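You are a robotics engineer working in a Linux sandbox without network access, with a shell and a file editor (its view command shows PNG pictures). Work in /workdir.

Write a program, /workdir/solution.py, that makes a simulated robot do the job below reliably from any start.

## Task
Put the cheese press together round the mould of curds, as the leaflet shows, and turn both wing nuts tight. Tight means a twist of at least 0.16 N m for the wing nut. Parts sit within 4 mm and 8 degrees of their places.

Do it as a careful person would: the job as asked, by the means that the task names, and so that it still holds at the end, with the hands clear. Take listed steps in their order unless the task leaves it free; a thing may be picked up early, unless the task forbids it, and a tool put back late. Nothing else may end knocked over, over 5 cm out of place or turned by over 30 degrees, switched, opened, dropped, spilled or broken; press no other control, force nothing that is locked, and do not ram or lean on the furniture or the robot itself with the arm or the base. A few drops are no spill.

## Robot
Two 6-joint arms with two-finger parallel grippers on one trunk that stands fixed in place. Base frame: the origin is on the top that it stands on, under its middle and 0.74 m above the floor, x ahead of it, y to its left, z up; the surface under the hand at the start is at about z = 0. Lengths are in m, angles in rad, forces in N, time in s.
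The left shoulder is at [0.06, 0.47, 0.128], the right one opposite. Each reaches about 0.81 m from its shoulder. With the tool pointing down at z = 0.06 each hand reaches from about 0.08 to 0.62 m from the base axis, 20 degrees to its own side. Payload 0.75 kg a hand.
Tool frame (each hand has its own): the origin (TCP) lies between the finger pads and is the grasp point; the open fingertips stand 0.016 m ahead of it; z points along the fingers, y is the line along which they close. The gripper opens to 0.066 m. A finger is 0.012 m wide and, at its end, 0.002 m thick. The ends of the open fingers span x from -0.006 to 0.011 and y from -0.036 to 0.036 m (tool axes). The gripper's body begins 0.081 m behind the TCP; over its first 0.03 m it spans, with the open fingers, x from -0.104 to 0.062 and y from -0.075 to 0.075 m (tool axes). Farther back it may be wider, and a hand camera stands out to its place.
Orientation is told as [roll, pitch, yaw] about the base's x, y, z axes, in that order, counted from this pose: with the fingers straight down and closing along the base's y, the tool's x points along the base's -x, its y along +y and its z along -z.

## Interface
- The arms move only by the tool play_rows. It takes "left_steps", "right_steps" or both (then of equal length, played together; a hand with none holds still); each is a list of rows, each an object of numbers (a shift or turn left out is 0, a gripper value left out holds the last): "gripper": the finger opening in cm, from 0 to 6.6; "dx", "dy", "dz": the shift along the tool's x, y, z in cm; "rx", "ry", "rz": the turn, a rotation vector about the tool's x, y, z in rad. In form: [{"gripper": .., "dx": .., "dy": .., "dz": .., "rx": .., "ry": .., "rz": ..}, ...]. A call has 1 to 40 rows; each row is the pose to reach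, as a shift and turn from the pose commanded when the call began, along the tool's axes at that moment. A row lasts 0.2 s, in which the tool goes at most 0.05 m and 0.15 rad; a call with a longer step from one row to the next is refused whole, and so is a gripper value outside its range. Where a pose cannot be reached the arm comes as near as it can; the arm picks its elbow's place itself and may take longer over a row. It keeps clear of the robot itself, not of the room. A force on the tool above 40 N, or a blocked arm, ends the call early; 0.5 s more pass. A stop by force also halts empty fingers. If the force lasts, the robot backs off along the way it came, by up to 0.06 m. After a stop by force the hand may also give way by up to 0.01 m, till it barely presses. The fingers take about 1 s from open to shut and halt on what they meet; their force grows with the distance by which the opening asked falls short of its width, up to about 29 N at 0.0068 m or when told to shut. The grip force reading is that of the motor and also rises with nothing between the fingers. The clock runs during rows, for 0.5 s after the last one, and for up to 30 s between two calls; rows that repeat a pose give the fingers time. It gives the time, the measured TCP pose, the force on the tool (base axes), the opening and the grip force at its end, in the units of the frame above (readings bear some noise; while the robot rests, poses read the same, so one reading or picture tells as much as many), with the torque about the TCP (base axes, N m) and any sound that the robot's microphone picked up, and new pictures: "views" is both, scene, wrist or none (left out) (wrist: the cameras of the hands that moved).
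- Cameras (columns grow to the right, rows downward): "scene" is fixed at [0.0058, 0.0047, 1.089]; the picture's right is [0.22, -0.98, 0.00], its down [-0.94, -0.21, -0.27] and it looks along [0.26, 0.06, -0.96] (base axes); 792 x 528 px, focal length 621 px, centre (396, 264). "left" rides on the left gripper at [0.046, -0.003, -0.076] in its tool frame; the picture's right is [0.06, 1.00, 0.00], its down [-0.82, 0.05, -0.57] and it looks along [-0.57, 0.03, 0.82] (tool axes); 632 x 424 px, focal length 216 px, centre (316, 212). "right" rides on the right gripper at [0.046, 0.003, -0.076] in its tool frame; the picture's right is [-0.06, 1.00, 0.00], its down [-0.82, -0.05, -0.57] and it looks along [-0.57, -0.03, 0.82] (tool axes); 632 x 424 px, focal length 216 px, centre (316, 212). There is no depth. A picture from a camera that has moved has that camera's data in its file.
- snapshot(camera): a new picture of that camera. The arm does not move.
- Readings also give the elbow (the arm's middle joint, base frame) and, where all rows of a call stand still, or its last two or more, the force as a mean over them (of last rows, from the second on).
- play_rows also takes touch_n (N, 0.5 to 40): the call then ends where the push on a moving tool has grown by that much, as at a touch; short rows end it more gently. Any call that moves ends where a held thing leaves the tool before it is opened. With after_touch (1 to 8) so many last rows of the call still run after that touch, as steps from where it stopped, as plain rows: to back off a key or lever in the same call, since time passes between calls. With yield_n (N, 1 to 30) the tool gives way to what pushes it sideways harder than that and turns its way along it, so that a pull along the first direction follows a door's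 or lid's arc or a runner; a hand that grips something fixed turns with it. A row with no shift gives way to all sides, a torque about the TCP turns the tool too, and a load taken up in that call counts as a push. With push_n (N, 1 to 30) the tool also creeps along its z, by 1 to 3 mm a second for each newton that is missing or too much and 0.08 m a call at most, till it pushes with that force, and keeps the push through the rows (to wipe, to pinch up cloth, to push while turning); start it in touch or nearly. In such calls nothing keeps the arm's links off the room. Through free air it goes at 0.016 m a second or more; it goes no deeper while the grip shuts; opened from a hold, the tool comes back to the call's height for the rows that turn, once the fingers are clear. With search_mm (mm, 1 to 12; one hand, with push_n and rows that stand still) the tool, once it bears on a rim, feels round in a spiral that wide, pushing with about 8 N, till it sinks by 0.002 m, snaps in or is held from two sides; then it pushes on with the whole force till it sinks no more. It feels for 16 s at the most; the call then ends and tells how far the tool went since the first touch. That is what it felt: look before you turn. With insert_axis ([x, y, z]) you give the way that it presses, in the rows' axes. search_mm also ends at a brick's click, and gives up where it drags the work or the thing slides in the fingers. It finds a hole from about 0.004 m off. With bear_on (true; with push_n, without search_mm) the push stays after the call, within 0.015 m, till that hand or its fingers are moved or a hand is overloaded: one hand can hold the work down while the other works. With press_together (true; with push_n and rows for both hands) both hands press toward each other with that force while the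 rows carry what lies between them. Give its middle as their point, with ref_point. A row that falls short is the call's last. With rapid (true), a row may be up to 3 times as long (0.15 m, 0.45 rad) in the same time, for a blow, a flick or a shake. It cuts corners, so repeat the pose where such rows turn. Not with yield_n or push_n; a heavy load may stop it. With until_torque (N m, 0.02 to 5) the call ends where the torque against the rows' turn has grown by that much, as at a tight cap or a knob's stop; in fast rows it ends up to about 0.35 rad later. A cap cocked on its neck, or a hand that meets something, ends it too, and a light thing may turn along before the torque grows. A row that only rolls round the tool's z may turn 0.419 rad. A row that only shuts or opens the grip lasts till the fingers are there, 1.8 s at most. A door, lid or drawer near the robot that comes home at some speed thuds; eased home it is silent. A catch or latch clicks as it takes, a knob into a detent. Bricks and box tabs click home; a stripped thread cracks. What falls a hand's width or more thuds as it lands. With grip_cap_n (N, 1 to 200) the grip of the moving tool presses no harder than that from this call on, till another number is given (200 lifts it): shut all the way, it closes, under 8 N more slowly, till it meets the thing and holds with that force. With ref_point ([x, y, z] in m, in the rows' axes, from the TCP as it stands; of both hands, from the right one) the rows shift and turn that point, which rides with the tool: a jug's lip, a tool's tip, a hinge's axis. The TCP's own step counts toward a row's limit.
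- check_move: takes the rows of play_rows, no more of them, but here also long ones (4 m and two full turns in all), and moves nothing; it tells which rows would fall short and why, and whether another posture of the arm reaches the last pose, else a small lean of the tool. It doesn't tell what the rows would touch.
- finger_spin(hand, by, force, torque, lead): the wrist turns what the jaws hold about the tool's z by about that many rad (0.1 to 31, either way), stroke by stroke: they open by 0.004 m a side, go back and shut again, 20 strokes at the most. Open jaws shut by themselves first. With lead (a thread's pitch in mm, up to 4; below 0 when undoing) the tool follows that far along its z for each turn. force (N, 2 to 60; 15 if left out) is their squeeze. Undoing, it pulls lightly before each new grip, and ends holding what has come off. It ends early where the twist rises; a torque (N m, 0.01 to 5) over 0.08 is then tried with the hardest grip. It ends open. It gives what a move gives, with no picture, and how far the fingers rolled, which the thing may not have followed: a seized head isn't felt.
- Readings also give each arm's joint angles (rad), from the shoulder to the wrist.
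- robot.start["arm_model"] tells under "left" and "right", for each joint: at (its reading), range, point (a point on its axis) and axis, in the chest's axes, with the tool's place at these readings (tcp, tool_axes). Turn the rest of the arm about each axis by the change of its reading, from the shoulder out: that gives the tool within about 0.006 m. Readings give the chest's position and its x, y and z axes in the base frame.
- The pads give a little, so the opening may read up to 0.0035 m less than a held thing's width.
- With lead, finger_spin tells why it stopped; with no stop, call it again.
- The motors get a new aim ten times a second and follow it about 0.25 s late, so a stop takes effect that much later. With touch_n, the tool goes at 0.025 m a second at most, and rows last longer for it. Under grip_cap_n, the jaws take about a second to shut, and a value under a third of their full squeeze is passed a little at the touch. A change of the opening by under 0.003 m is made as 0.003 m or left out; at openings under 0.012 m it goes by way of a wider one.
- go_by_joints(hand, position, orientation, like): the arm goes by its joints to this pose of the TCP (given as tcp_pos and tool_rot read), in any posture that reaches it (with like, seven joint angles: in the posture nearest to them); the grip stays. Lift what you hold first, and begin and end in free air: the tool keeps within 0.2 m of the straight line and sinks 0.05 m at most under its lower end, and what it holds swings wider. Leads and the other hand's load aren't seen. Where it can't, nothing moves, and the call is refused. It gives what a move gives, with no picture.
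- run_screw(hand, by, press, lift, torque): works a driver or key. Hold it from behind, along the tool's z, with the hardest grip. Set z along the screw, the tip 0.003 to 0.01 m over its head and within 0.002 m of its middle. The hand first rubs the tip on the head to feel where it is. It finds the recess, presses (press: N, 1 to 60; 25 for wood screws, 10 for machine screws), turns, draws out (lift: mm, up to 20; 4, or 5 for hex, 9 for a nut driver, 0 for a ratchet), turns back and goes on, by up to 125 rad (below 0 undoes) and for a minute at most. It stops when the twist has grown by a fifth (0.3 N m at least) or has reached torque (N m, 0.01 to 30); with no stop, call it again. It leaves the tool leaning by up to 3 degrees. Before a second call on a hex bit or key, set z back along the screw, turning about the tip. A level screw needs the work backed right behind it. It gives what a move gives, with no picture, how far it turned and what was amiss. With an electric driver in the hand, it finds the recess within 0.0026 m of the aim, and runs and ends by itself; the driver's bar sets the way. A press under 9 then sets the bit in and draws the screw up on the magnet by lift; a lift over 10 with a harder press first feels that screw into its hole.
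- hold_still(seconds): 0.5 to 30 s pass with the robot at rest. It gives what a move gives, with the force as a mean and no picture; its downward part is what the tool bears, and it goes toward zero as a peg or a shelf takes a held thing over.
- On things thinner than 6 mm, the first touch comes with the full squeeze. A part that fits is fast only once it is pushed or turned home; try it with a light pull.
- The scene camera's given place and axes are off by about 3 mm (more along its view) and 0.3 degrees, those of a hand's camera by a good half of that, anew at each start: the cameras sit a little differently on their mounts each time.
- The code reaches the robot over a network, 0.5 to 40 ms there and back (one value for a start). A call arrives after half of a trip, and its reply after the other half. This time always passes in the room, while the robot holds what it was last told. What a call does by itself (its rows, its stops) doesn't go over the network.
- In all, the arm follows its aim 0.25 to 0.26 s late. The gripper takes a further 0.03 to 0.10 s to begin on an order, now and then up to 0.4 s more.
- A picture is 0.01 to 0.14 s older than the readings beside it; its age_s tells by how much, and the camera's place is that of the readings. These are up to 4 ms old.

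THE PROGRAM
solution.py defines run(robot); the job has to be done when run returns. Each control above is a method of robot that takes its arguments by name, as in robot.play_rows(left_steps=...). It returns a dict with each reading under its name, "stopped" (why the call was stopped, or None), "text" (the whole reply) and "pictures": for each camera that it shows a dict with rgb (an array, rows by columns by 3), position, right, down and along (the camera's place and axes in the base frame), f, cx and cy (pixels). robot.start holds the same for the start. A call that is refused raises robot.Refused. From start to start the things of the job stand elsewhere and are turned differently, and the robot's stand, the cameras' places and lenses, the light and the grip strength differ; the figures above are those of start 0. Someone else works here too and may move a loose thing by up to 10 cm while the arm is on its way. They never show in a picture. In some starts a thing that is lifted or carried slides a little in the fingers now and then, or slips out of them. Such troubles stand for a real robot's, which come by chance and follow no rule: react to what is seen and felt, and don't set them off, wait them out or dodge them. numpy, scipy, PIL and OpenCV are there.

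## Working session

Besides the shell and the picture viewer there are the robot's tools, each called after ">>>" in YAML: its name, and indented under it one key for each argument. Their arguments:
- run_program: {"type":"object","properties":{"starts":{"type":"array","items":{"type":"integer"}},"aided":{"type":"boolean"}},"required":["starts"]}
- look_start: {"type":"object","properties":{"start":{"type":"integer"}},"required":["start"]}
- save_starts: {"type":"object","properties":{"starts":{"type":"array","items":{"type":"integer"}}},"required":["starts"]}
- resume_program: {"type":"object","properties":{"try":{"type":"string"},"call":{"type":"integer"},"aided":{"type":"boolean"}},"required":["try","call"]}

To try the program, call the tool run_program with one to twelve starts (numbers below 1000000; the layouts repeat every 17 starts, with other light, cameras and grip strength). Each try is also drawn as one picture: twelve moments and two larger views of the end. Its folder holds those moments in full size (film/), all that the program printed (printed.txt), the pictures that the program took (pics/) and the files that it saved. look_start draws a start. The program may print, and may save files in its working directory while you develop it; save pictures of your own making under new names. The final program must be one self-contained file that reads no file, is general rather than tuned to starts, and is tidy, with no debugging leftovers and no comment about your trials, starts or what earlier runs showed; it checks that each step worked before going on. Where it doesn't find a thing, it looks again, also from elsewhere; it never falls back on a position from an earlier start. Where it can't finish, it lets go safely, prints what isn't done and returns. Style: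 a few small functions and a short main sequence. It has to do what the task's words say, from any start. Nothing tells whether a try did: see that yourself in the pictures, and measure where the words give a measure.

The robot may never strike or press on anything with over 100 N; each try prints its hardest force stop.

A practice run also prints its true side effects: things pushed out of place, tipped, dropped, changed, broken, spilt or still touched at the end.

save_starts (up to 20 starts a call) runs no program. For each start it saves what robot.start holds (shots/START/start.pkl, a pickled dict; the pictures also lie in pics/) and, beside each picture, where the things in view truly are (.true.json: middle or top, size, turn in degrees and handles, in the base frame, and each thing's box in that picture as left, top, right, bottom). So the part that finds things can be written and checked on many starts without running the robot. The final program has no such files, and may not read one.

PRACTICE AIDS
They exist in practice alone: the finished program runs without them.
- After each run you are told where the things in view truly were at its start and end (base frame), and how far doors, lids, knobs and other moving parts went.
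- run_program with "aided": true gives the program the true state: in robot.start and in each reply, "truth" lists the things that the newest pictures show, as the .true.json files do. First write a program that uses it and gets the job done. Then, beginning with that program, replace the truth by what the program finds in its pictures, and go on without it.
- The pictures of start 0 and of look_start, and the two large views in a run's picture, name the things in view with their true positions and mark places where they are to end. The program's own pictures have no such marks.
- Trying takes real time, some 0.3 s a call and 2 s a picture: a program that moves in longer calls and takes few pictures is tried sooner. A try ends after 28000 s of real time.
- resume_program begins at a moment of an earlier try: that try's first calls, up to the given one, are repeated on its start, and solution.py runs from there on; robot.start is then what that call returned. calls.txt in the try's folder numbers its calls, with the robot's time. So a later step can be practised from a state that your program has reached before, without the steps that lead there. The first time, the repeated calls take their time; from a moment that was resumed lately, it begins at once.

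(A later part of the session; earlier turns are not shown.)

```bash
cd /workdir && cat src/d_arm.py src/e_room.py
```

```text
# ---------------------------------------------------------------- the arms

UPPER_ARM, FOREARM, HAND = np.array([0.0596, 0.3]), 0.3, 0.1997
JOINT_RANGE = np.array([[-3.0, -1.75, 0.5, -2.6, 0.2, -3.0], [3.0, 1.19, 2.75, 2.6, 2.12, 3.0]])
BIG_JOINTS = np.array([1, 1, 1, 0, 0, 0])
OPEN, SHUT = 0.066, 0.8 * MM
PARKED = (0, 0.22, 0.28, 0, 0, 0)
# What calibration finds for an arm, and how far each is expected to lie from its usual value:
# joint offsets, sag of three joints, shift and tilt of the arm's foot, shift and turn of the camera.
USUAL = np.zeros(20)
UNUSUAL = np.r_[0.025, 0.01, 0.01, 0.05, 0.025, 0.05, [0.001] * 3, [2.5 * MM] * 3, [0.005] * 2, [0.8 * MM] * 3, [0.003] * 3]


def read_turn(angles):
    roll, pitch, yaw = angles
    return turn(Z * yaw) @ turn(Y * pitch) @ turn(X * roll) @ DOWN


def turn_angles(R):
    R = R @ DOWN
    return [float(a) for a in (np.arctan2(R[2, 1], R[2, 2]), -np.arcsin(R[2, 0]), np.arctan2(R[1, 0], R[0, 0]))]


class Arm:
    """One arm: its kinematics as calibrated, its camera, and moves that allow for joint friction."""

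    def __init__(self, robot, side):
        self.robot, self.side = robot, side
        self.sign = 1 if side == "left" else -1
        self.senses = np.array([-self.sign, 1, 1, -self.sign, 1, -self.sign])
        start = robot.start
        self.shoulder = np.array(start["arm_model"][side]["point"][1]) + Z * start["chest position"][2]
        self.lens = start["pictures"][side]
        self.table = View(self.lens).table
        self.other, self.held, self.grasp = None, None, None
        self.edges, self.twists = np.zeros((2, 6)), []
        self.take(start)
        self.aim = self.q.copy()
        self.camera = inv(self.forward(self.q)) @ camera_pose(self.lens)
        self.tune(USUAL)

    def tune(self, values):
        self.offset, self.sag, shift, tilt, camera = np.split(values, [6, 9, 12, 14])
        self.foot = pose(self.shoulder + shift, turn([*tilt, 0])) @ pose(-self.shoulder)
        self.mount = moved(self.camera, camera[:3], camera[3:])

    # kinematics

    def forward(self, q):
        R = turn(Z * q[0])
        elbow = self.shoulder + R @ turn(Y * q[1]) @ [UPPER_ARM[0], 0, UPPER_ARM[1]]
        R = R @ turn(Y * (q[1] + q[2]))
        wrist = elbow + FOREARM * R[:, 2]
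        R = R @ turn(Z * q[3]) @ turn(Y * q[4]) @ turn(Z * q[5])
        return pose(wrist + HAND * R[:, 2], R)

    def slopes(self, q):
        T = self.forward(q)
        return np.array([change(T, self.forward(q + step)) for step in 1e-5 * np.eye(6)]).T / 1e-5

    def inverse(self, T):
        """The elbow-up joint angles for a pose; beyond its reach the elbow comes out straight."""
        wrist = T[:3, 3] - HAND * T[:3, 2] - self.shoulder
        upper, kink = norm(UPPER_ARM), np.arctan2(*UPPER_ARM)
        bend = np.arccos(np.clip((wrist @ wrist - upper ** 2 - FOREARM ** 2) / (2 * upper * FOREARM), -1, 1))
        rise = np.arctan2(norm(wrist[:2]), wrist[2]) - np.arctan2(FOREARM * np.sin(bend), upper + FOREARM * np.cos(bend))
        R = turn(-Y * (rise + bend)) @ turn(-Z * bearing(wrist)) @ T[:3, :3]
        return np.array([bearing(wrist), rise - kink, bend + kink, np.arctan2(R[1, 2], R[0, 2]),
                         np.arccos(np.clip(R[2, 2], -1, 1)), np.arctan2(R[2, 1], -R[2, 0])])

    def weights(self, q):
        """The torque that weight puts on the shoulder, the elbow and the wrist."""
        upper = UPPER_ARM @ [np.cos(q[1]), np.sin(q[1])]
        fore, hand = FOREARM * np.sin(q[1] + q[2]), HAND * np.sin(q[1] + q[2] + q[4])
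        return 9.81 * np.cumsum([0.34 * hand, 1.32 * fore, 2.1 * upper])[::-1]

    def error(self, q):
        """How far the true joint angles lie from the readings: fixed offsets and sag under weight."""
        return self.offset + np.insert(self.sag * self.weights(q), [0, 2, 3], 0)

    def trail(self, q):
        """How far each joint comes to rest from its aim on average, and how far friction adds to that."""
        shoulder, elbow, wrist = self.weights(q)
        return (np.array([0, 2.7 * shoulder, 2.1 * elbow, 0, 4 * wrist, 0]) * 1e-3,
                np.array([5, 1.5 + 1.6 * abs(shoulder), 2 + 1.8 * abs(elbow), 1.5, 1.5, 2.5]) * 1e-3)

    def solve(self, T):
        """The readings at which the hand truly has pose T."""
        true = self.inverse(inv(self.foot) @ T)
        return true - self.error(true - self.error(true))

    def strain(self, T):
        """How awkward a pose is for this arm: small where it is easy, infinite where it is out of reach."""
        q = self.solve(T)
        room = np.minimum(q - JOINT_RANGE[0], JOINT_RANGE[1] - q)
        return np.inf if room.min() < 0 else float((0.12 / (room + 0.1)).sum() + 0.03 * q[5] ** 2)

    def reaches(self, T):
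        return self.strain(T) < np.inf

    def body(self, T, gap, loaded=True):
        """Points on the forearm, the hand and, if loaded, what it holds."""
        finger = FINGER_SKIN + Y * gap / 2
        points = [HAND_SKIN, finger, finger * [1, -1, 1]]
        if self.held and loaded:
            points.append(apply(self.grasp, self.held.skin))
        q, wrist = self.inverse(T), T[:3, 3] - HAND * T[:3, 2]
        back = turn(Z * q[0]) @ turn(Y * (q[1] + q[2])) @ -Z
        return np.vstack([apply(T, np.vstack(points)), wrist - 0.045 * Z + np.outer(np.arange(0, FOREARM, 0.02), back)])

    def hand_at(self, q):
        return self.foot @ self.forward(q + self.error(q))

    @property
    def hand(self):
        return self.hand_at(self.q)

    @property
    def parked(self):
        return norm((self.hand - self.posed(PARKED))[:3, 3]) < 0.03

    def stance(self, T):
        """A hand pose as bearing, distance and height from the arm's foot, heading, bank and tilt."""
        out = T[:3, 3] - self.shoulder
        R = turn(-Z * bearing(out)) @ T[:3, :3] @ DOWN
        return np.array([bearing(out), norm(out[:2]), T[2, 3], np.arctan2(-R[0, 1], R[1, 1]),
                         np.arcsin(np.clip(R[2, 1], -1, 1)), np.arctan2(R[2, 0], R[2, 2])])

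    def posed(self, stance):
        towards, distance, height, heading, bank, tilt = stance
        position = [*self.shoulder[:2] + distance * turn(Z * towards)[:2, 0], height]
        return pose(position, turn(Z * (towards + heading)) @ turn(X * bank) @ turn(-Y * tilt) @ DOWN)

    def sweep(self, A, B):
        """The poses after A up to B, along an arc round the arm's foot."""
        a, b = self.stance(A), self.stance(B)
        n = int(np.ceil(max(norm((b - a)[:3] * [max(a[1], b[1]), 1, 1]) / 0.03, abs(b - a)[[0, 3, 4, 5]].sum() / 0.11, 1)))
        return [self.posed(a + (b - a) * k / n) for k in range(1, n + 1)]

    # readings and pictures

    def take(self, reply):
        """Takes in the readings; the joint angles are sharpened by the pose, which has other noise."""
        side = self.side
        T = pose(reply[side + "_tcp_pos"], read_turn(reply[side + "_tool_rot"]))
        self.joints = list(reply[side + "_joint angles"])
        q = np.delete(self.joints, 2) * self.senses
        weight = 1 / np.repeat([0.15 * MM, 1.2e-3, 0.5e-3], [3, 3, 6])
        slopes = np.vstack([self.slopes(q), np.eye(6)]) * weight[:, None]
        self.q = q + np.linalg.lstsq(slopes, np.r_[change(self.forward(q), T), [0] * 6] * weight)[0]
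        self.gap = reply[side + "_finger_gap"]
        self.force, self.torque = np.array(reply[side + "_ft_force"]), np.array(reply[side + "_torque"])

    def fingers(self, hand):
        return [(shape, hand @ pose(Y * side * self.gap / 2)) for side, shape in FINGERS.items()]

    def shapes(self):
        return [*self.fingers(self.hand), (HAND_SHAPE, self.hand)]

    def picture(self):
        return self.robot.snapshot(camera=self.side)["pictures"][self.side]

    def hiders(self, hand):
        """What of the robot stands in the camera's way: these fingers and the other hand."""
        return self.fingers(hand) + self.other.shapes()

    def look(self):
        return View(self.picture(), self.hand @ self.mount, self.hiders(self.hand), self.table)

    # calibration

    def find_mount(self, pictures):
        """Corrects the camera's place on the hand by where the open fingertips show."""
        tips = [finger(side, 11, OPEN / MM) for side in (1, -1)]
        spread = [3 * MM] * 3 + [0.2 * DEG] * 3
        fits = [refine([View(p, self.camera, table=self.table)], [Fit(tips, np.eye(4), spread)], reaches=(12, 8, 4, 2.5, 2))
                for p in pictures]
        shift = np.median([change(np.eye(4), fit.T) for fit in fits], axis=0)
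        self.camera = inv(moved(np.eye(4), shift[:3], shift[3:])) @ self.camera
        self.tune(USUAL)

    # moves

    def reset(self, T):
        """Goes to T through free air by the joints, which makes the robot's aim known."""
        aim = self.solve(T)
        goal = self.forward(aim)
        self.take(self.robot.go_by_joints(hand=self.side, position=goal[:3, 3].tolist(),
                                          orientation=turn_angles(goal[:3, :3]), like=self.joints))
        self.aim = aim

    def spaced(self, aims):
        """These joint aims, with more between those that lie farther apart than a row can go."""
        rows = [self.aim]
        for aim in aims:
            step, rolls = change(self.forward(rows[-1]), self.forward(aim)), np.array_equal(aim[:5], rows[-1][:5])
            size = abs(aim[5] - rows[-1][5]) / 0.36 if rolls else max(norm(step[:3]) / 0.045, norm(step[3:]) / 0.14)
            rows += list(np.linspace(rows[-1], aim, int(size) + 2)[1:])
        return rows[1:]

    def rows(self, aims, gap):
        """Joint aims, with an opening if one is given, as the rows that the robot takes."""
        back, rows, spin = inv(self.forward(self.aim)), [], np.zeros(3)
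        for aim in aims:
            step = back @ self.forward(aim)
            last, spin = spin, turn_vector(step[:3, :3])
            if norm(spin - last) > np.pi:
                spin -= 2 * np.pi * unit(spin)
            rows.append(dict(zip(("dx", "dy", "dz", "rx", "ry", "rz"), np.r_[step[:3, 3] * 100, spin].tolist())))
            if gap is not None:
                rows[-1]["gripper"] = float(gap * 100)
        return {self.side + "_steps": rows}

    def accepts(self, poses, gap):
        """Whether the robot, which keeps its own distance from its body, would take the hand through these poses."""
        aims = [self.solve(T) for T in poses[::-1 - len(poses) // 40][::-1]]
        return "fall short" not in self.robot.check_move(**self.rows(aims, gap))["text"]

    def play(self, aims, gap=None, **options):
        """Plays rows through the given joint aims."""
        aims = self.spaced(aims)
        for first in range(0, len(aims), 40):
            reply = self.robot.play_rows(**self.rows(aims[first:first + 40], gap), **options)
            self.take(reply)
            self.aim = aims[first:first + 40][-1]
            if reply["stopped"] or "hand out of reach" in reply["text"]:
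                self.aim = self.q.copy()
                raise Setback("the %s arm was %s" % (self.side, reply["stopped"] or "at the end of its reach"))

    def follow(self, poses, gap=None):
        """Moves the hand through true poses, aiming each joint ahead by as much as it trails."""
        last, aims = self.q, []
        sag, friction = self.trail(last)
        lag = np.clip((self.aim + sag - last) / friction, -1, 1)
        for T in poses:
            q = self.solve(T)
            sag, friction = self.trail(q)
            lag = np.clip(lag + (q - last) / 0.003, -1, 1)
            aims.append(q - sag + lag * friction)
            last = q
        self.play(aims, gap)
        self.edges = np.zeros((2, 6))

    def go(self, T, step=0.02):
        self.follow(between(self.hand, T, step))

    def nudge(self, shift):
        """Moves the aim on from where it is, whatever the hand has made of it, as far as elbow and wrist allow."""
        T = self.forward(self.aim)
        aims = [self.inverse(P) for P in between(T, moved(T, shift), 0.008)]
        self.play([aim for aim in aims if aim[2] >= min(self.aim[2], 0.4) and aim[4] <= max(self.aim[4], 2.16)])

    def steer(self, T):
        """One small step to pose T.  Each big joint that is off is aimed past its friction; what the
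        joints then fall short by goes into edges, one row for each way of turning."""
        goal, before = self.solve(T), self.q
        sag, friction = self.trail(goal)
        way = np.sign(goal - before) * (abs(goal - before) > 0.8e-3) * BIG_JOINTS
        share = np.array([1 + way, 1 - way]) / 2
        self.play([goal - sag + way * friction + (share * self.edges).sum(0)])
        short = (goal - self.q) * np.where(BIG_JOINTS, 0.6 * abs(way), 0.35)
        stuck = abs(way) * ((self.q - before) * way < 0.5e-3) > 0
        short[stuck] = (way * np.maximum(abs(short), 1.5e-3))[stuck]
        self.edges = np.clip(self.edges + np.ceil(share) * short, -0.014, 0.014)

    def miss(self, T):
        """How far the held part, or else the hand, lies from where it would be with the hand at T."""
        point = self.grasp[:3, 3] if self.held else np.zeros(3)
        return apply(T, point) - apply(self.hand, point)

    def settle(self, T, within, tries=10):
        """Steers the hand till it is that near to pose T (twice that in height)."""
        for _ in range(tries):
            if norm(self.miss(T) * [1, 1, 0.5]) < within and norm(change(self.hand, T)[3:]) < 0.4 * DEG + 5 * within:
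                break
            self.steer(T)
        say("   settle", _, self.miss(T) * 1e3, level=2)

    def sink(self, T, step):
        """Lowers the hand straight to pose T, unless it comes to bear on something; tells the height left."""
        left = lowest = -self.miss(T)[2]
        pressed, edges, free = 0, self.edges, None
        while left > 0.6 * MM and pressed < min(left, 5 * MM):
            self.steer(moved(T, Z * max(left - step, -0.5 * MM)))
            left, pressed = -self.miss(T)[2], pressed + 0.6 * step
            say("   sink", self.miss(T) * 1e3, "pressed %.1f" % (pressed * 1e3), self.force, level=2)
            if left < lowest - 0.4 * step:
                lowest, pressed, edges = left, 0, self.edges
            if free is None or not pressed:
                free = self.force[2]
            elif self.force[2] > free + 7:
                break
        self.edges = edges
        return left

    def roll(self, angle):
        """Turns the wrist alone, to that reading."""
        self.play([np.r_[self.aim[:5], angle]])

    def set_gap(self, gap):
        self.play([self.aim], gap, grip_cap_n=200)
        self.play([self.aim] * 2)

    def relax(self):
        """Takes off what the arm presses or pulls with."""
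        self.play([self.q - self.trail(self.q)[0] + self.edges.mean(0)])


# ---------------------------------------------------------------- the table and what stands on it

class Part:
    """One part of the press.  Once it is fitted, seat is its pose on the base."""

    def __init__(self, kind, T):
        self.kind, self.T, self.origin, self.seat, self.checked = kind, T, T, None, False
        self.shape = SHAPES[kind]
        self.skin = skin(self.shape, 0.012)
        self.size = np.ptp(self.skin, axis=0).max()

    def adopted(self, seen):
        """Its pose as seen; a round part keeps the turn about its axis that it had."""
        if self.kind not in ROUND:
            return seen
        return moved(self.T, seen[:3, 3] - self.T[:3, 3], np.cross(self.T[:3, 2], seen[:3, 2]))


def joined(parts, origin):
    """Fitted parts as one shape, about an origin on the base."""
    return [Solid(apply(inv(origin) @ part.seat, solid.corners) / MM, solid.colour, solid.flat)
            for part in parts for solid in part.shape]


def outlines(shape, T):
    """Each solid as an upright prism with a rounded rectangle under it: place, turn, half sides, radius, bottom, top."""
    for solid in shape:
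        if not solid.flat:
            corners = apply(T, solid.corners).astype(np.float32)
            (x, y), (a, b), angle = cv2.minAreaRect(corners[:, :2].copy())
            centre, radius = cv2.minEnclosingCircle(corners[:, :2].copy())
            round_one = np.pi * radius ** 2 < a * b
            plan = (*centre, 0, 0, 0, radius) if round_one else (x, y, angle * DEG, a / 2, b / 2, 0)
            yield *plan, corners[:, 2].min(), corners[:, 2].max()


class Obstacles:
    """Things to keep clear of, among them the table and an arm that stands still."""

    def __init__(self, things, table=True, arm=None):
        self.table, self.arm = table, arm and KDTree(arm.body(arm.hand, arm.gap))
        self.prisms = np.array([prism for shape, T in things for prism in outlines(shape, T)], np.float32)

    def distance(self, points):
        low, high = points.min(0), points.max(0)
        x, y, _, a, b, radius, _, top = self.prisms.T
        span = np.hypot(a, b) + radius + 0.04
        near = (x + span > low[0]) & (x - span < high[0]) & (y + span > low[1]) & (y - span < high[1]) & (top + 0.04 > low[2])
        x, y, angle, a, b, radius, bottom, top = self.prisms[near].T
        px, py, pz = points.astype(np.float32).T[..., None]
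        cos, sin = np.cos(angle), np.sin(angle)
        u, v = abs((px - x) * cos + (py - y) * sin) - a, abs((py - y) * cos - (px - x) * sin) - b
        aside = np.hypot(u.clip(0), v.clip(0)) - radius
        to_arm = self.arm.query(points[::4], distance_upper_bound=0.08)[0].min() - 0.035 if self.arm else 1
        apart = np.maximum(aside, np.maximum(pz - top, bottom - pz))
        return min(apart.min(initial=0.04), to_arm, low[2] if self.table else 1)


class Room:
    """The arms, the parts and the fixed things, and ways for the arms between them."""

    def __init__(self, robot):
        self.robot, self.arms = robot, [Arm(robot, side) for side in ("left", "right")]
        self.arms[1].other, self.arms[0].other = self.arms
        self.parts, self.base, self.home = [], None, None
        self.scene, self.scene_error = None, np.eye(4)
        self.handled, self.begun, self.failed = None, None, []
        self.fixed = [(CAMERA_POST, np.eye(4))] + [(ARM_FOOT, pose([*arm.shoulder[:2], 0])) for arm in self.arms]
        self.random = np.random.default_rng(0)

    def things(self, *skip):
        """The parts as shapes and poses, a held one where it is now."""
        for arm in self.arms:
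            if arm.held:
                arm.held.T = arm.hand @ arm.grasp
        return [(part.shape, part.T) for part in self.parts if part not in skip]

    def obstacles(self, arm):
        return Obstacles(self.fixed + self.things(arm.held), arm=arm.other)

    def fitted(self):
        return [part for part in self.parts if part.seat is not None]

    def loose(self, kind):
        return [part for part in self.parts if part.kind == kind and part.seat is None]

    def move_base(self, T):
        for part in self.fitted():
            part.T = T @ part.seat

    def route(self, arm, A, B, gap, tries=150):
        """Poses from A to B that keep the arm and its load clear of everything, or None."""
        if direct := self.short_route(arm, A, B, gap, tries):
            return direct
        home = arm.posed([*PARKED[:4], *arm.stance(A)[4:]] if arm.held else PARKED)
        second = self.short_route(arm, home, B, gap, tries)
        first = second and self.short_route(arm, A, home, gap, tries)
        return first and first + second

    def short_route(self, arm, A, B, gap, tries):
        obstacles = self.obstacles(arm)
        ends = [(T, 0.7 * obstacles.distance(arm.body(T, gap)) - 2 * MM) for T in (A, B)]

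        def clear(T):
            needed = min(margin, *(room + 0.2 * norm(T[:3, 3] - end[:3, 3]) for end, room in ends))
            return obstacles.distance(arm.body(T, gap)) >= needed

        for margin, count in ((0.025, 20), (0.015, tries)):
            for stops in itertools.islice(self.detours(arm, arm.stance(A), arm.stance(B)), count):
                legs = [arm.sweep(P, Q) for P, Q in zip([A] + stops, stops + [B])]
                poses = [T for leg in legs for T in leg + leg[-1:]]
                if (all(map(clear, poses[::-3])) and all(map(arm.reaches, poses)) and all(map(clear, poses))
                        and abs(np.diff([arm.solve(T) for T in [A] + poses], axis=0)).max() < 0.4):
                    return poses
        return None

    def detours(self, arm, a, b):
        """Stops to try on the way between two stances: none, then ever higher ones, then any."""
        def raised(stance, height, scatter):
            stance = stance + scatter * self.random.normal(size=6) * [0.2, 0.07, 0, 0.7, 0, 0 if arm.held else 0.3]
            stance[1:3] = max(stance[1], 0.2), max(stance[2], height)
            while stance[1] > 0.3 and not arm.reaches(arm.posed(stance)):
                stance[1] -= 0.02
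            return arm.posed(stance)

        yield []
        for height in np.arange(0.08, 0.36, 0.04):
            yield [raised(a, height, 0), raised(b, height, 0)]
        while True:
            height = self.random.uniform(0.1, 0.34)
            yield [raised(stance, height, self.random.integers(2)) for stance in (a, a, b, b)][self.random.integers(2):]

    def travel(self, arm, T, gap=None):
        poses = self.route(arm, arm.hand, T, max(arm.gap, gap or 0), 400)
        if poses is None:
            raise Setback("there is no clear way for the %s arm" % arm.side)
        arm.follow(poses, gap)

    def can_leave(self, arm, T):
        return bool(self.short_route(arm, T, arm.posed(PARKED), OPEN, 40))

    def travel_to_any(self, arm, options, gap=OPEN):
        """Takes an empty hand to the first of these poses with a clear way there and back; tells whether there was one."""
        for T in options:
            if self.can_leave(arm, T) and (poses := self.route(arm, arm.hand, T, OPEN, 40)):
                arm.follow(poses, gap)
                return True
        return False

    def park(self, *arms):
        """Takes arms out of the way; one that is blocked goes last."""
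        away = [arm for arm in arms if not arm.parked]
        for arm in sorted(away, key=lambda arm: len(away) > 1 and not self.can_leave(arm, arm.hand)):
            self.travel(arm, arm.posed(PARKED), OPEN)
```

```bash
cd /workdir && cat src/h_handle.py
```

```text
# ---------------------------------------------------------------- planning how to carry a part

TILTS = (0, 12, 22, 32, 42, 52, 65, 78, -15, -30, -45, -55, -70)
LYING_TILTS = (0, 18, -18, 35, -35, 42, -42, 50, -50)
HOVER = 0.035
OWN_ROOM = 0.117  # the robot may refuse to bring a hand nearer than this to the axis of its arm's foot
HUB = 15.4 * MM
Carry = namedtuple("Carry", "cost arm grip start end")


class Grip:
    """A way to hold a part, given in degrees and mm: the hand's tilt, the jaws' direction and place on the part,
    how low the fingertips go, how much of the fingers bears on it, its width there and the opening beforehand.
    All that is told for the part as it rests when it is taken."""

    def __init__(self, tilt, direction, x, y, low, depth, width, opening, bank=0, rest=STANDING):
        height = low + depth / 2 * np.cos(tilt * DEG) + 4.9 * abs(np.sin(tilt * DEG))
        R = turn(X * bank * DEG) @ turn(-Y * tilt * DEG) @ DOWN
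        on_part = inv(rest) @ upright([0, 0, 0], direction * DEG) @ pose(np.array([x, y, height]) * MM, R)
        self.T = on_part @ pose(np.array([-PAD_X, 0, depth / 2 - 16]) * MM)
        self.cost, self.width, self.opening, self.lean = abs(x) / 80, width * MM, opening * MM, lean(rest)
        self.beyond = 3 * MM if low < 1 else 0  # fingertips that have to reach the table feel for it


def tilted(*ways, tilts=TILTS):
    return [Grip(tilt, *numbers) for tilt in tilts for numbers in ways]


def lengthwise(towards_top, low, depth, width, opening, rest):
    """Grips across a lying part, that far from its middle, with the hand tilted along it."""
    ways = [(side * 90, -side * towards_top, 0, low, depth, width, opening, 0, rest) for side in (1, -1)]
    return tilted(*ways, tilts=LYING_TILTS)


def by_a_wing(rest, tilts):
    """Grips across the width of either wing of a lying nut; across both wings it would roll out of the jaws."""
    ways = []
    for side, flip in itertools.product((1, -1), (0, np.pi)):
        middle, tip = apply(rest, np.array([[side * 15.6, 0, 16.5], [side * 20.1, 0, 25.4]]) * MM)
        direction = bearing(tip - middle) + flip
        x, y, _ = turn(-Z * direction) @ middle / MM
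        ways.append((direction / DEG, x, y, 0.5, 10, 10.3, 26, 0, rest))
    return tilted(*ways, tilts=tilts)


# The grips with which each part is fitted.  A nut is held by its hub, on the wrist's axis, so that it can be turned.
GRIPS = {
    "tray": tilted(*((0, 0, side * 61.2, 3.5, 9, 3, 24, -side * 4.5) for side in (1, -1))),
    "dish": tilted(*((0, 0, side * 54.3, 12.5, 9.5, 3.5, 24) for side in (1, -1))),
    "mould": tilted(*((0, 0, side * 50.2, 56, 14, 3, 24) for side in (1, -1))),
    "follower": tilted((0, 0, 0, 14, 15, 26, 48)),
    "block": tilted((0, 0, 0, 15, 18, 48, 66)),
    "bar": tilted(*((0, x, 0, 5, 15, 36, 48) for x in (0, -25, 25, -55, 55))),
    "gauge": tilted((0, 0, 0, 52, 16, 8, 30), (90, 0, 0, 52, 16, 24, 44))
    + lengthwise(22, 0.5, 8, 24, 44, FLAT) + lengthwise(22, 8, 16, 8, 30, ON_EDGE),
    "spring": tilted((0, 0, 0, 14, 16, 19, 36)),
    "collar": tilted((0, 0, 0, 1, 7, 25, 42)),
    "nut": [Grip(0, 0, -PAD_X, 0, 3.5, 7.3, HUB / MM, 36)],
}
# More grips, for righting or shifting a part that does not stand as it will on the press.
TABLE_GRIPS = {
    "block": lengthwise(7, 15, 18, 48, 66, on_side(24, 34))
    + tilted((0, 0, 0, 15, 18, 48, 66, 0, end_over_end(34)), tilts=LYING_TILTS),
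    "spring": lengthwise(7, 2, 15, 19, 36, on_side(9.5, 30)),
    "nut": by_a_wing(LYING, LYING_TILTS) + by_a_wing(TIPPED, LYING_TILTS[:3])
    + tilted(*((90 - side * 90, 0, side * 5.3, 0.5, 10, 11.8, 32, 0, LYING) for side in (1, -1)), tilts=LYING_TILTS),
}


def turns(kind, fitted=False):
    """The turns about its own axis that make no difference to a loose or a fitted part."""
    step = 15 if kind in ROUND or (kind == "nut" and fitted) else 180
    return [upright([0, 0, 0], angle * DEG) for angle in range(0, 360, step)]


def best_hold(arm, obstacles, hands, opening, rise):
    """The cost of the best of some hand poses from which the hand can also rise that far, and that pose."""
    slants = [0.6 * (np.pi - lean(hand)) ** 2 + 0.25 * (hand[2, 0] > 0.1) for hand in hands]
    strains = [max(arm.strain(hand), arm.strain(moved(hand, Z * rise))) + slant for hand, slant in zip(hands, slants)]
    best = (np.inf, None)
    for n in np.argsort(strains):
        if strains[n] >= best[0]:
            break
        bodies = [arm.body(moved(hands[n], Z * rise * share), opening, False) for share in (0, 0.5, 1)]
        bulk = [body[:len(HAND_SKIN)] for body in bodies]
        room = min(*map(obstacles.distance, bulk), bulk[0][:, 2].min())
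        to_foot = norm((bodies[0] - arm.shoulder).clip([-1, -1, 0]), axis=1).min()
        cost = strains[n] + 0.01 / max(room, 1e-6) + 120 * max(0, OWN_ROOM - to_foot)
        if room > 0.005 and cost < best[0] and bodies[0][:, 2].min() > 0 and min(map(obstacles.distance, bodies)) > 0.0015:
            best = (cost, hands[n])
    return best


def holds(room, part, T, rise=HOVER, fitted=False, among=None):
    """For each arm and grip that can hold a part at pose T, the cost and the hand's pose."""
    nest = [p for p in room.parts if fitted and (part.kind, p.kind) in (("dish", "tray"), ("follower", "mould"))]
    obstacles, found = Obstacles(room.fixed + room.things(part, *nest), table=False), {}
    grips = GRIPS[part.kind] + ([] if fitted else TABLE_GRIPS.get(part.kind, []))
    for arm, grip in itertools.product(room.arms, grips) if among is None else among:
        cost, hand = best_hold(arm, obstacles, [T @ twist @ grip.T for twist in turns(part.kind, fitted)], grip.opening, rise)
        if hand is not None:
            found[arm, grip] = cost + grip.cost + room.failed.count((arm, grip)), hand
    return found


def pick_holds(room, part, T, among=None):
    """The holds with which a part that rests on the table at pose T can be picked up."""
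    among = among or itertools.product(room.arms, GRIPS[part.kind] + TABLE_GRIPS.get(part.kind, []))
    return holds(room, part, T, among=[(arm, grip) for arm, grip in among if abs(grip.lean - lean(T)) < 10 * DEG])


def carries(starts, ends):
    """The ways to carry a part between two places, given its holds at both; the best first."""
    found = [Carry(starts[key][0] + 1.5 * ends[key][0], *key, starts[key][1], ends[key][1]) for key in starts if key in ends]
    return sorted(found, key=lambda carry: carry.cost)


def free_places(room, part):
    """Poses in which a part may rest on bare table, well clear of everything."""
    obstacles = Obstacles(room.fixed + room.things(part), table=False)
    rests = [rest for guise in GUISES[part.kind] if not guise.stand for rest in guise.rests]
    patch = np.vstack([ring(20 + share * part.size / MM, 0) for share in (0, 0.25, 0.5)]) * MM
    for n in range(3000):
        x, y, yaw = room.random.uniform([0.05, -0.38, -np.pi], [0.48, 0.38, np.pi])
        T = upright([x, y, 0], yaw) @ rests[n % len(rests)]
        table = sample(room.scene.likeness("table"), room.scene.project(patch + [x, y, 0])[0][None])
        if (table > 0.05).mean() > 0.93 and obstacles.distance(apply(T, part.skin)) > 0.035:
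            yield T


def stopovers(room, part, ends):
    """The holds for putting a part down on the table where it can be taken anew and go on to these ends."""
    places = ((T, carries(pick_holds(room, part, T, ends), ends)) for T in itertools.islice(free_places(room, part), 400))
    found = {}
    for T, onward in itertools.islice(((T, onward) for T, onward in places if onward), 60 if part.kind == "nut" else 12):
        for key, (cost, hand) in holds(room, part, T).items():
            if key not in found or cost + onward[0].cost < found[key][0]:
                found[key] = cost + onward[0].cost, hand
    return found


def has_way(room, part, carry, rise):
    """Whether the arm can get to a part, with a little to spare towards its own foot, and carry it on."""
    arm, above = carry.arm, moved(carry.start, Z * HOVER)
    spare = 4 * MM * unit((arm.shoulder - above[:3, 3]) * [1, 1, 0])
    way = room.route(arm, arm.hand, above, carry.grip.opening)
    if not (way and arm.accepts(way + [moved(above, spare), moved(carry.start, spare)], carry.grip.opening)):
        return False
    arm.held, arm.grasp, before = part, inv(carry.start) @ part.T, part.T
    way = room.route(arm, above, moved(carry.end, Z * rise), carry.grip.width)
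    arm.held, part.T = None, before
    return bool(way)


def plan_carry(room, part, starts, ends, rise):
    """The best next carry of a part, and whether it goes all the way; otherwise it ends on the table."""
    for stops in range(3):
        for carry in carries(starts, ends)[:8]:
            if has_way(room, part, carry, HOVER if stops else rise):
                return carry, not stops
        ends = stopovers(room, part, ends)
    raise Setback("no way is found to bring the %s to its place" % part.kind)


# ---------------------------------------------------------------- picking up and putting down

IN_HAND = np.array([2 * MM] * 3 + [3 * DEG] * 3)


def in_hand(room, arm):
    """Checks by the hand's own camera how the part lies in the fingers; a clear change is taken over."""
    part, view = arm.held, arm.look()
    others = room.things(part)
    as_taken = refine([view], [Fit(part.shape, part.T, IN_HAND)], others)
    fit = locate(view, part.shape, part.T, IN_HAND, 14, others)
    note("in hand", arm, view, part, fit, level=2)
    if fit.weakest > 0.5 and fit.support > as_taken.support + 0.08:
        arm.grasp = inv(arm.hand) @ part.adopted(fit.T)


def check_grip(arm, width, name):
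    say("gap", arm.gap, width, level=2)
    if not max(width - 0.005, SHUT) < arm.gap < width + 0.004:
        raise Setback("the %s is not in the fingers as it should be" % name)


def reach_round(arm, part, hand, grip):
    """Lowers the open fingers round a part, to that hand pose."""
    arm.settle(moved(hand, Z * 0.018), 1.2 * MM)
    left = arm.sink(moved(hand, -Z * grip.beyond), 3 * MM) - grip.beyond
    if left > 4.5 * MM:
        raise Setback("the fingers do not get round the %s" % part.kind)
    if grip.beyond:
        arm.relax()
    arm.settle(moved(hand, Z * max(left, -grip.beyond)), 0.7 * MM, tries=5)
    say("at grasp", mm(change(arm.hand, hand)), level=2)


def take(arm, part, hand, grip, rise=HOVER):
    """Grips a part with the hand at that pose, and lifts it."""
    reach_round(arm, part, hand, grip)
    arm.grasp = inv(arm.hand) @ part.T
    arm.grasp[1, 3] = (inv(hand) @ part.T)[1, 3]
    arm.set_gap(0.0)
    check_grip(arm, grip.width, part.kind)
    arm.held = part
    arm.go(moved(arm.hand, Z * rise), 0.01)
    check_grip(arm, grip.width, part.kind)


def pick(room, part, carry):
    """Takes a part off the table."""
    arm, on_part = carry.arm, inv(part.T) @ carry.start
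    room.travel(arm, moved(carry.start, Z * HOVER), carry.grip.opening)
    for _ in range(2):
        if not pin_down(room, arm.look(), part) or abs(lean(part.T @ on_part) - lean(carry.start)) > 10 * DEG:
            raise Setback("the %s does not lie as it did" % part.kind)
        arm.go(moved(part.T @ on_part, Z * 0.02))
    part.origin, room.handled = part.T, part.kind
    take(arm, part, part.T @ on_part, carry.grip)


def let_go(arm):
    """Opens the fingers and takes them up and away."""
    arm.relax()
    arm.held = None
    arm.set_gap(min(OPEN, arm.gap + 0.014))
    arm.go(moved(arm.hand, Z * HOVER), 0.01)


def set_down(room, arm, T):
    """Puts the held part down on the table at pose T."""
    part, hand = arm.held, T @ inv(arm.grasp)
    room.travel(arm, moved(hand, Z * HOVER))
    arm.go(moved(hand, Z * 0.012))
    arm.sink(moved(hand, -Z * 0.003), 2 * MM)
    part.T, part.checked = T, False
    let_go(arm)


def put_aside(room, arm):
    """Puts the held part back where it came from, or else on any free place."""
    part = arm.held
    room.park(arm.other)
    obstacles = Obstacles(room.fixed + room.things(part), table=False)
    for T in itertools.chain([part.origin], itertools.islice(free_places(room, part), 100)):
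        hands = [T @ twist @ inv(arm.grasp) for twist in turns(part.kind)]
        hand = best_hold(arm, obstacles, hands, arm.gap + 0.014, HOVER)[1]
        if hand is not None and room.route(arm, arm.hand, moved(hand, Z * HOVER), arm.gap):
            return set_down(room, arm, hand @ arm.grasp)
    raise Setback("there is nowhere to put the %s down" % part.kind)


# ---------------------------------------------------------------- measuring on the press

SHAKE = np.repeat([3 * MM, 0.6 * DEG], 3)
ROUGH = np.array([4 * MM, 4 * MM, 3 * MM, 0.8 * DEG, 0.8 * DEG, 2 * DEG])
SEATED = np.array([1.2 * MM, 1.2 * MM, 0.5 * MM, 0.3 * DEG, 0.3 * DEG, 0.3 * DEG])
CARRIED = np.array([2.5 * MM, 2.5 * MM, 2 * MM, 1.2 * DEG, 1.2 * DEG, 1.5 * DEG])


def telling(room, camera, part):
    """What a camera would learn about where a part is relative to the base, as an information matrix."""
    own, base = (Outline(camera, p.shape, p.T, room.things(p)).linearise(camera, p.T)[1] for p in (part, room.base))
    shift, eye = own[:, :3], np.vstack([own[:, 6:], base[:, 6:]])
    coupled = shift.T @ own[:, 6:]
    information = shift.T @ shift - coupled @ inv(eye.T @ eye + np.diag((2 * SHAKE) ** -2)) @ coupled.T
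    ray = unit(part.T[:3, 3] - camera.T[:3, 3])
    across = np.eye(3) - np.outer(ray, ray)
    return across @ information @ across / 9 * (len(base) > 110)


def lookout(room, arm, part, known):
    """Moves an arm to where its camera adds most to what is known about a part's place, unless it is there."""
    def doubt(T):
        return np.trace(inv(known + telling(room, Camera(arm.lens, T @ arm.mount, arm.hiders(T)), part))[:2, :2])

    point, near = apply(part.T, part.skin.mean(0)) - 0.02 * Z, 0.11 + 0.4 * part.size
    poses = itertools.islice(viewpoints(room, arm, point, (0.1, 1.0), (near, near + 0.18)), 30)
    options, present = sorted(((doubt(T), T) for T in poses), key=lambda option: option[0]), doubt(arm.hand)
    say("   lookout", len(options), "now %.1f" % (present ** .5 * 1e3), np.array([d for d, _ in options[:4]]) ** .5 * 1e3, level=2)
    room.travel_to_any(arm, [T for doubt, T in options[:8] if doubt < 0.8 * present])


def press_view(room, arm, part, slack):
    """A look at the press near a part, with the camera's pose made to agree with it; None if it does not show.

    Where the press shows farther from its known place than the slack allows, that place is corrected.
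    """
    frame = [p for p in room.fitted() if p.kind in FRAME]
    view, others, pivot = arm.look(), room.things(*frame), pose(apply(inv(room.base.T), part.T[:3, 3]))
    shape, expected, fits = joined(frame, pivot), room.base.T @ pivot, []
    for reach in (0, 20, 45):
        fits.append(locate(view, shape, locate(view, shape, expected, ROUGH, reach, others).T, ROUGH, 0, others))
        if fits[-1].support > 0.82:
            break
    fit = max(fits, key=lambda fit: fit.support)
    say("   press in view", arm.side, slack, mm(change(expected, fit.T)), "%.2f/%.2f/%d" % (fit.support, fit.weakest, fit.count), len(fits), level=2)
    if fit.support < 0.6 or fit.count < 110:
        return None
    if has_moved(expected, fit.T, slack):
        room.move_base(levelled(fit.T, pivot[2, 3]) @ inv(pivot))
    view.T = room.base.T @ pivot @ inv(fit.T) @ view.T
    return view


def press_views(room, part):
    """Views of a part on or over the press: from the hand that holds it, and from two sides by the free arms."""
    room.things()
    free = sorted((arm for arm in room.arms if not arm.held), key=lambda arm: norm((arm.hand - part.T)[:3, 3]))
    own = [press_view(room, arm, part, 0) for arm in room.arms if arm.held]
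    views = [(view, inv(room.base.T) @ view.T) for view in own if view]
    wanted, known = len(views) + 2, np.diag(CARRIED[:3] ** -2)
    for arm in (free * 4)[:4]:
        lookout(room, arm, part, known)
        known = known + telling(room, Camera(arm.lens, arm.hand @ arm.mount, arm.hiders(arm.hand)), part)
        if view := press_view(room, arm, part, 2):
            views.append((view, inv(room.base.T) @ view.T))
        if len(views) == wanted:
            for view, on_base in views:
                view.T = room.base.T @ on_base
            return [view for view, _ in views]
    raise Setback("the base does not show where it should be")


def carried_fit(room, views, part):
    """The best fit of a part in several views; if the first is its own hand's, that tells little of its distance."""
    ray, others, fits = unit((part.T - views[0].T)[:3, 3]), room.things(part), []
    for farther in (0, -7 * MM, 7 * MM) if any(arm.held is part for arm in room.arms) else (0,):
        fit = Fit(part.shape, moved(part.T, farther * ray), CARRIED)
        search(views, fit, others)
        fits.append(refine(views, [fit], others))
    return max(fits, key=lambda fit: fit.support + 0.04 * (fit is fits[0]))


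def measure(room, part, least):
    """Finds how a part lies on or over the base, and the stack under it; tells whether that much of it showed."""
    views = press_views(room, part)
    parts = [p for p in room.fitted() if p is not part]
    fits = [Fit(p.shape, p.T, SEATED * (1e-3 if p is room.base else 1)) for p in parts] + [carried_fit(room, views, part)]
    for p, fit in zip(parts[1:], fits[1:]):
        search(views, fit, room.things(p))
    refine(views, fits, room.things(*parts, part), shake=SHAKE)
    note_all(room, views, parts + [part], fits)
    for p, fit in zip(parts, fits):
        if p.kind in STACK and fit.weakest > 0.55 and fit.count > 150:
            p.seat = levelled(inv(room.base.T) @ p.adopted(fit.T), p.seat[2, 3])
    room.move_base(room.base.T)
    if fits[-1].support < least:
        return False
    part.T = part.adopted(fits[-1].T)
    for arm in room.arms:
        if arm.held is part:
            arm.grasp = inv(arm.hand) @ part.T
    return True


# ---------------------------------------------------------------- fitting a part

PECKS = [np.zeros(3), *ring(1.8, 0)[::4] * MM]


def lower(arm, entry, seated):
    """Lowers the held part through the hand poses at its guide's entry and at its seat; tells whether it got there.

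    Wherever it comes to bear too soon, it is lifted a little and tried beside that spot.
    """
    depth, above = entry[2, 3] - seated[2, 3], 0.004
    for shift in PECKS:
        arm.settle(moved(entry, shift + Z * above), 0.7 * MM)
        left = arm.sink(moved(entry, shift - Z * 0.006), 1.5 * MM) + depth - 0.006
        if left < depth - 0.005:
            left = arm.sink(moved(seated, shift - Z * MM), 3 * MM) - MM
        say("   peck", shift[:2] * 1e3, "left %.1f" % (left * 1e3))
        if left < min(7.5 * MM, depth / 2):
            return True
        above = left - depth + 0.004
    return False


def holds_fast(arm):
    """Whether what the hand grips withstands a light pull upwards."""
    arm.relax()
    start, edges, rises = arm.hand, arm.edges, []
    for _ in range(2):
        arm.steer(moved(start, Z * 4.5 * MM))
        rises.append(arm.hand[2, 3] - start[2, 3])
        say("   pull", (arm.hand - start)[:3, 3] * 1e3, arm.force)
    arm.edges = edges
    return max(rises) < 3.3 * MM


def start_thread(arm, entry, seated):
    """Sets the held nut on its rod and turns it, here and there, till the thread holds it; tells whether it does."""
    for shift in PECKS:
        arm.settle(moved(entry, shift + Z * 0.004), 0.5 * MM)
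        arm.sink(moved(seated, shift - Z * 0.005), 1 * MM)
        say("   peck", shift[:2] * 1e3, "left %.1f" % (5 - arm.miss(seated)[2] * 1e3), arm.force)
        start = arm.aim[5]
        arm.roll(min(start, 0.3))
        arm.roll(arm.aim[5] + 2.4)
        say("   rolled", arm.force, arm.torque)
        if holds_fast(arm):
            return True
        arm.roll(start)
    return False


def lined_up(room, arm, planned, place, height):
    """The hand pose near the planned one that holds the part over a place on the base, at that height."""
    T = inv(room.base.T) @ planned @ arm.grasp
    yaw = bearing(T[:, 0]) - (wrap(bearing(T[:, 0]), np.pi) if arm.held.kind in ("bar", "gauge") else 0)
    return room.base.T @ upright([*place[:2, 3], height], yaw) @ inv(arm.grasp)


def insert(room, arm, planned, step):
    """Brings the held part to its seat."""
    part, guide = arm.held, next(part for part in room.fitted() if part.kind == step.guide)

    def at(height, place=None):
        return lined_up(room, arm, planned, guide.seat @ step.seat if place is None else place, height)

    room.begun = part, step
    room.travel(arm, at(step.entry + HOVER))
    for _ in range(4):
        in_hand(room, arm)
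        arm.go(at(step.entry + 0.012))
        arm.settle(at(step.entry + 0.009), 1.5 * MM)
        if measure(room, part, 0.4):
            report(room, arm)
            if part.kind == "nut":
                room.park(arm.other)
            if (start_thread if part.kind == "nut" else lower)(arm, at(step.entry), at(step.seat[2, 3], step.seat)):
                return
        room.things()
        arm.go(moved(arm.hand, Z * (step.entry + 0.025 - part.T[2, 3])), 0.01)
    raise Setback("the %s does not go in" % part.kind)


def on_seat(room, part, step):
    """The pose on the base at a step's seat, turned as the part is."""
    return upright(step.seat[:3, 3], bearing((inv(room.base.T) @ part.T)[:, 0]))


def count_as_fitted(room, part, seat):
    part.seat, room.begun = seat, None
    room.move_base(room.base.T)


def put_in(room, carry, step):
    """Seats the held part and lets go of it."""
    insert(room, carry.arm, carry.end, step)
    if step.kind != "nut":
        check_grip(carry.arm, carry.grip.width, step.kind)
    room.things()
    let_go(carry.arm)


def rise_at(step):
    return step.entry - step.seat[2, 3] + HOVER


def seat_again(room, part, step):
    """Takes a part that sits badly on the press and seats it again."""
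    starts, ends = (holds(room, part, T, rise_at(step), True) for T in (part.T, room.base.T @ step.seat))
    for carry in carries(starts, ends)[:6]:
        room.park(carry.arm.other)
        if room.route(carry.arm, carry.arm.hand, moved(carry.start, Z * HOVER), OPEN):
            room.travel(carry.arm, moved(carry.start, Z * HOVER), carry.grip.opening)
            take(carry.arm, part, carry.start, carry.grip, rise_at(step))
            return put_in(room, carry._replace(end=carry.start), step)
    raise Setback("the %s cannot be taken again" % part.kind)


def check_seat(room, part, step):
    """Looks at a part that was let go over its seat, and sees to it that it sits well."""
    room.parts += [] if part in room.parts else [part]
    for within in (2.5 * MM, 3.2 * MM, 4 * MM):
        part.T = room.base.T @ on_seat(room, part, step)
        if not (measure(room, part, 0.55) or measure(room, part, 0.5)):
            room.parts.remove(part)
            raise Setback("the %s does not show where it was put" % part.kind)
        report(room, None, part)
        T = inv(room.base.T) @ part.T
        off = change(step.seat, T)
        if part.kind == "nut" or (norm(off[:2]) < within and abs(off[2]) < 3.5 * MM and lean(T) < 5 * DEG):
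            return count_as_fitted(room, part, levelled(T, step.seat[2, 3]) if part.kind in STACK else on_seat(room, part, step))
        seat_again(room, part, step)
    raise Setback("the %s does not sit in its place" % part.kind)
```

```bash
cd /workdir && ls runs | tail -15 && grep -n -E "## drag|hauled|Setback" runs/052*57*/all.txt | head -90; cat src/i_nuts.py
```

```text
051_start57
051_start58
051_start59
051_start60
051_start61
051_start63
051_start66
052_start51
052_start52
052_start56
052_start57
052_start58
052_start59
052_start60
052_start63
808:## drag right 0.131 > 0.070 22 [-75.41   0.    52.  ]
811:   hauled [  1.03 -10.15  -3.45] [ 4.5 12.1 -0.8]
812:   hauled [  1.03 -10.15  -3.45] [ 4.5 12.1 -0.8]
813:   hauled [  1.03 -10.15  -3.45] [ 4.5 12.1 -0.8]
815:## drag left 0.073 > -0.003 9 [-45.27   0.    60.  ]
818:   hauled [-65.14 -39.28   1.05] [22.6 -2.6 -5.5]
819:   hauled [-34.8  -18.84   0.99] [17.9 -6.4 -4.4]
820:   hauled [-33.39 -17.92   1.12] [21.8 -7.8 -5. ]
822:## drag left 0.035 > -0.001 5 [-45.33   0.    70.  ]
825:   hauled [-29.36 -16.23   1.9 ] [ 19.  -12.6  -6.2]
826:   hauled [-27.39 -17.12   1.82] [20.4 -8.7 -7.5]
827:   hauled [-24.97 -17.67   1.53] [20.5 -7.6 -6.9]
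829:## drag left 0.025 > -0.002 4 [-45.34   0.    70.  ]
832:   hauled [-25.1  -13.28   1.11] [ 16.4 -11.2  -7. ]
833:   hauled [-23.39 -13.92   1.2 ] [ 18.3 -11.   -6.3]
834:   hauled [-21.9  -14.25   1.13] [19.1 -6.7 -7.4]
836:## drag left 0.022 > -0.002 4 [-45.34   0.    70.  ]
839:   hauled [-24.56 -11.57  -0.63] [ 16.7 -11.8  -5.3]
840:   hauled [-20.88 -13.17  -0.77] [17.5 -9.8 -6.3]
841:   hauled [-17.87 -14.1   -0.67] [17.9 -6.7 -6.1]
1238:## drag right 0.218 > 0.070 16 [60.87  0.   70.  ]
1247:## drag right 0.170 > 0.066 12 [45.63  0.   70.  ]
1254:## drag right 0.123 > 0.057 8 [-30.34   0.    60.  ]
1257:   hauled [5.2  5.43 6.68] [ -8.4 -16.1   5.6]
1258:   hauled [5.2  5.43 6.68] [ -8.4 -16.1   5.6]
1259:   hauled [5.2  5.43 6.68] [ -8.4 -16.1   5.6]
1261:## drag right 0.067 > 0.049 3 [-45.52   0.    70.  ]
1264:   hauled [-1.45  8.87  4.1 ] [ -6.7 -15.5   7.5]
1265:   hauled [-1.45  8.87  4.1 ] [ -6.7 -15.5   7.5]
1266:   hauled [-1.45  8.87  4.1 ] [ -6.7 -15.5   7.5]
1268:## drag left 0.061 > 0.043 5 [-30.21   0.    60.  ]
1271:   hauled [27.98 20.76  3.88] [-21.2  11.1   5.5]
1272:   hauled [20.28 22.95  3.76] [-19.5   7.6   5.3]
1273:   hauled [13.06 23.59  3.87] [-20.7   7.8   6.9]
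1275:## drag right 0.048 > 0.028 3 [-60.49   0.    60.  ]
1278:   hauled [-0.51  7.04  0.24] [ -4.6 -16.3   6.3]
1279:   hauled [-0.51  7.04  0.24] [ -4.6 -16.3   6.3]
1280:   hauled [-0.51  7.04  0.24] [ -4.6 -16.3   6.3]
1282:## drag right 0.038 > 0.028 2 [-60.49   0.    60.  ]
1285:   hauled [-1.    7.02 -0.43] [ -5.3 -17.3   7.4]
1286:   hauled [-1.    7.02 -0.43] [ -5.3 -17.3   7.4]
1287:   hauled [-1.    7.02 -0.43] [ -5.3 -17.3   7.4]
1291:## drag right 0.038 > 0.028 2 [-60.59   0.    70.  ]
1294:   hauled [1.9  7.87 0.48] [ -8.1 -16.7   6.5]
1295:   hauled [1.9  7.87 0.48] [ -8.1 -16.7   6.5]
1296:   hauled [1.9  7.87 0.48] [ -8.1 -16.7   6.5]
1298:## drag right 0.038 > 0.028 2 [-60.49   0.    60.  ]
1301:   hauled [-0.19  7.66  0.21] [ -5.9 -17.8   7. ]
1302:   hauled [-0.19  7.66  0.21] [ -5.9 -17.8   7. ]
1303:   hauled [-0.19  7.66  0.21] [ -5.9 -17.8   7. ]
1305:## drag right 0.038 > 0.028 2 [-60.49   0.    60.  ]
1308:   hauled [-0.03  8.09 -0.91] [ -6.5 -17.7   8.7]
1309:   hauled [-0.03  8.09 -0.91] [ -6.5 -17.7   8.7]
1310:   hauled [-0.03  8.09 -0.91] [ -6.5 -17.7   8.7]
1312:## drag left 0.038 > 0.028 2 [60.38  0.   60.  ]
1315:   hauled [1.42 4.26 1.46] [  3.9 -20.4  -0.1]
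1316:   hauled [1.42 4.26 1.46] [  3.9 -20.4  -0.1]
1317:   hauled [1.42 4.26 1.46] [  3.9 -20.4  -0.1]
# ---------------------------------------------------------------- turning the wing nuts

ON_ROD = np.array([0.7 * MM, 0.7 * MM, 1.5 * MM, 0.3 * DEG, 0.3 * DEG, 6 * DEG])
PITCH, LOWEST = 1.25 * MM, 190.3 * MM
WIDE, ROLL_END = 0.056, 1.6
TIGHT = 0.27  # N m over the wrist's friction: the 0.16 N m asked for, and a margin for the reading's scatter


def over_nut(arm, nut):
    """The hand pose that takes a nut by its hub from above, with the wrist wound back."""
    hands = [nut.T @ twist @ GRIPS["nut"][0].T for twist in turns("nut")]
    return min(hands, key=lambda T: abs(arm.solve(T)[5] - (ROLL_END - np.pi + 0.4)))


def see_nut(room, arm, nut):
    """Finds the press, and how a nut is turned on it, by a look from the hand over that nut."""
    view = press_view(room, arm, nut, 0)
    if not view:
        raise Setback("the press does not show where it should be")
    others = room.things(nut)
    fits = [locate(view, nut.shape, moved(nut.T, spin=Z * yaw * DEG), ON_ROD, 0, others) for yaw in range(-90, 90, 10)]
    fit = max(fits, key=lambda fit: fit.support)
    note("nut", arm, view, nut, fit, level=2)
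    if fit.support < 0.45:
        raise Setback("a wing nut does not show where it should be")
    nut.seat = moved(nut.seat, spin=Z * change(nut.T, fit.T)[5])
    room.move_base(room.base.T)


def stroke(room, arm, nut):
    """Turns a nut on by about half a turn, or till it is tight; tells whether it is."""
    arm.roll(arm.solve(over_nut(arm, nut))[5])
    arm.settle(over_nut(arm, nut), 0.7 * MM)
    arm.set_gap(0.0)
    check_grip(arm, HUB, "wing nut")
    start, twist = arm.q[5], 0
    while arm.aim[5] < ROLL_END and twist < TIGHT:
        arm.roll(arm.aim[5] + (0.26 if twist < 0.07 else 0.08))
        arm.twists.append(abs(arm.torque[2]))
        twist = arm.twists[-1] - np.median(arm.twists)
    turned = arm.q[5] - start
    nut.seat = moved(nut.seat, -Z * min(PITCH * turned / (2 * np.pi), nut.seat[2, 3] - LOWEST), -Z * turned)
    room.move_base(room.base.T)
    say("   z %.1f gap %.1f" % (nut.T[2, 3] * 1e3, arm.gap * 1e3), np.array(arm.twists[-8:]), arm.force.round(), level=1 + (twist < 0.1))
    arm.relax()
    arm.set_gap(WIDE)
    return twist >= TIGHT


def turn_nut(room, nut, strokes):
    """Turns a nut on by that many strokes at most; tells whether it is tight."""
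    look_round(room)
    arm = min(room.arms, key=lambda arm: norm((arm.shoulder - nut.T[:3, 3])[:2]))
    room.travel(arm, moved(over_nut(arm, nut), Z * 0.027), WIDE)
    see_nut(room, arm, nut)
    arm.settle(moved(over_nut(arm, nut), Z * 0.02), 1.5 * MM)
    arm.sink(over_nut(arm, nut), 3 * MM)
    for _ in range(strokes):
        see_nut(room, arm, nut)
        say("      true", np.round(true_rel(room, nut), 0) if true_rel(room, nut) is not None else None, "base", mm(change(room.home, room.base.T))[[0, 1, 5]].round(1), true_stack(room), level=2)
        if tight := stroke(room, arm, nut):
            break
    arm.go(moved(arm.hand, Z * 0.027), 0.01)
    return tight


def tighten(room):
    """Turns both nuts down by turns, so that the bar stays level, and then tries each once more."""
    nuts = [part for part in room.fitted() if part.kind == "nut"]
    slide_press(room, out_of_reach, 0.027)
    for strokes in (7, 12, 3):
        tight = [turn_nut(room, nut, strokes) for nut in nuts]
        checkpoint(room, "round")
    if not all(tight):
        raise Setback("the wing nuts do not come tight")
```

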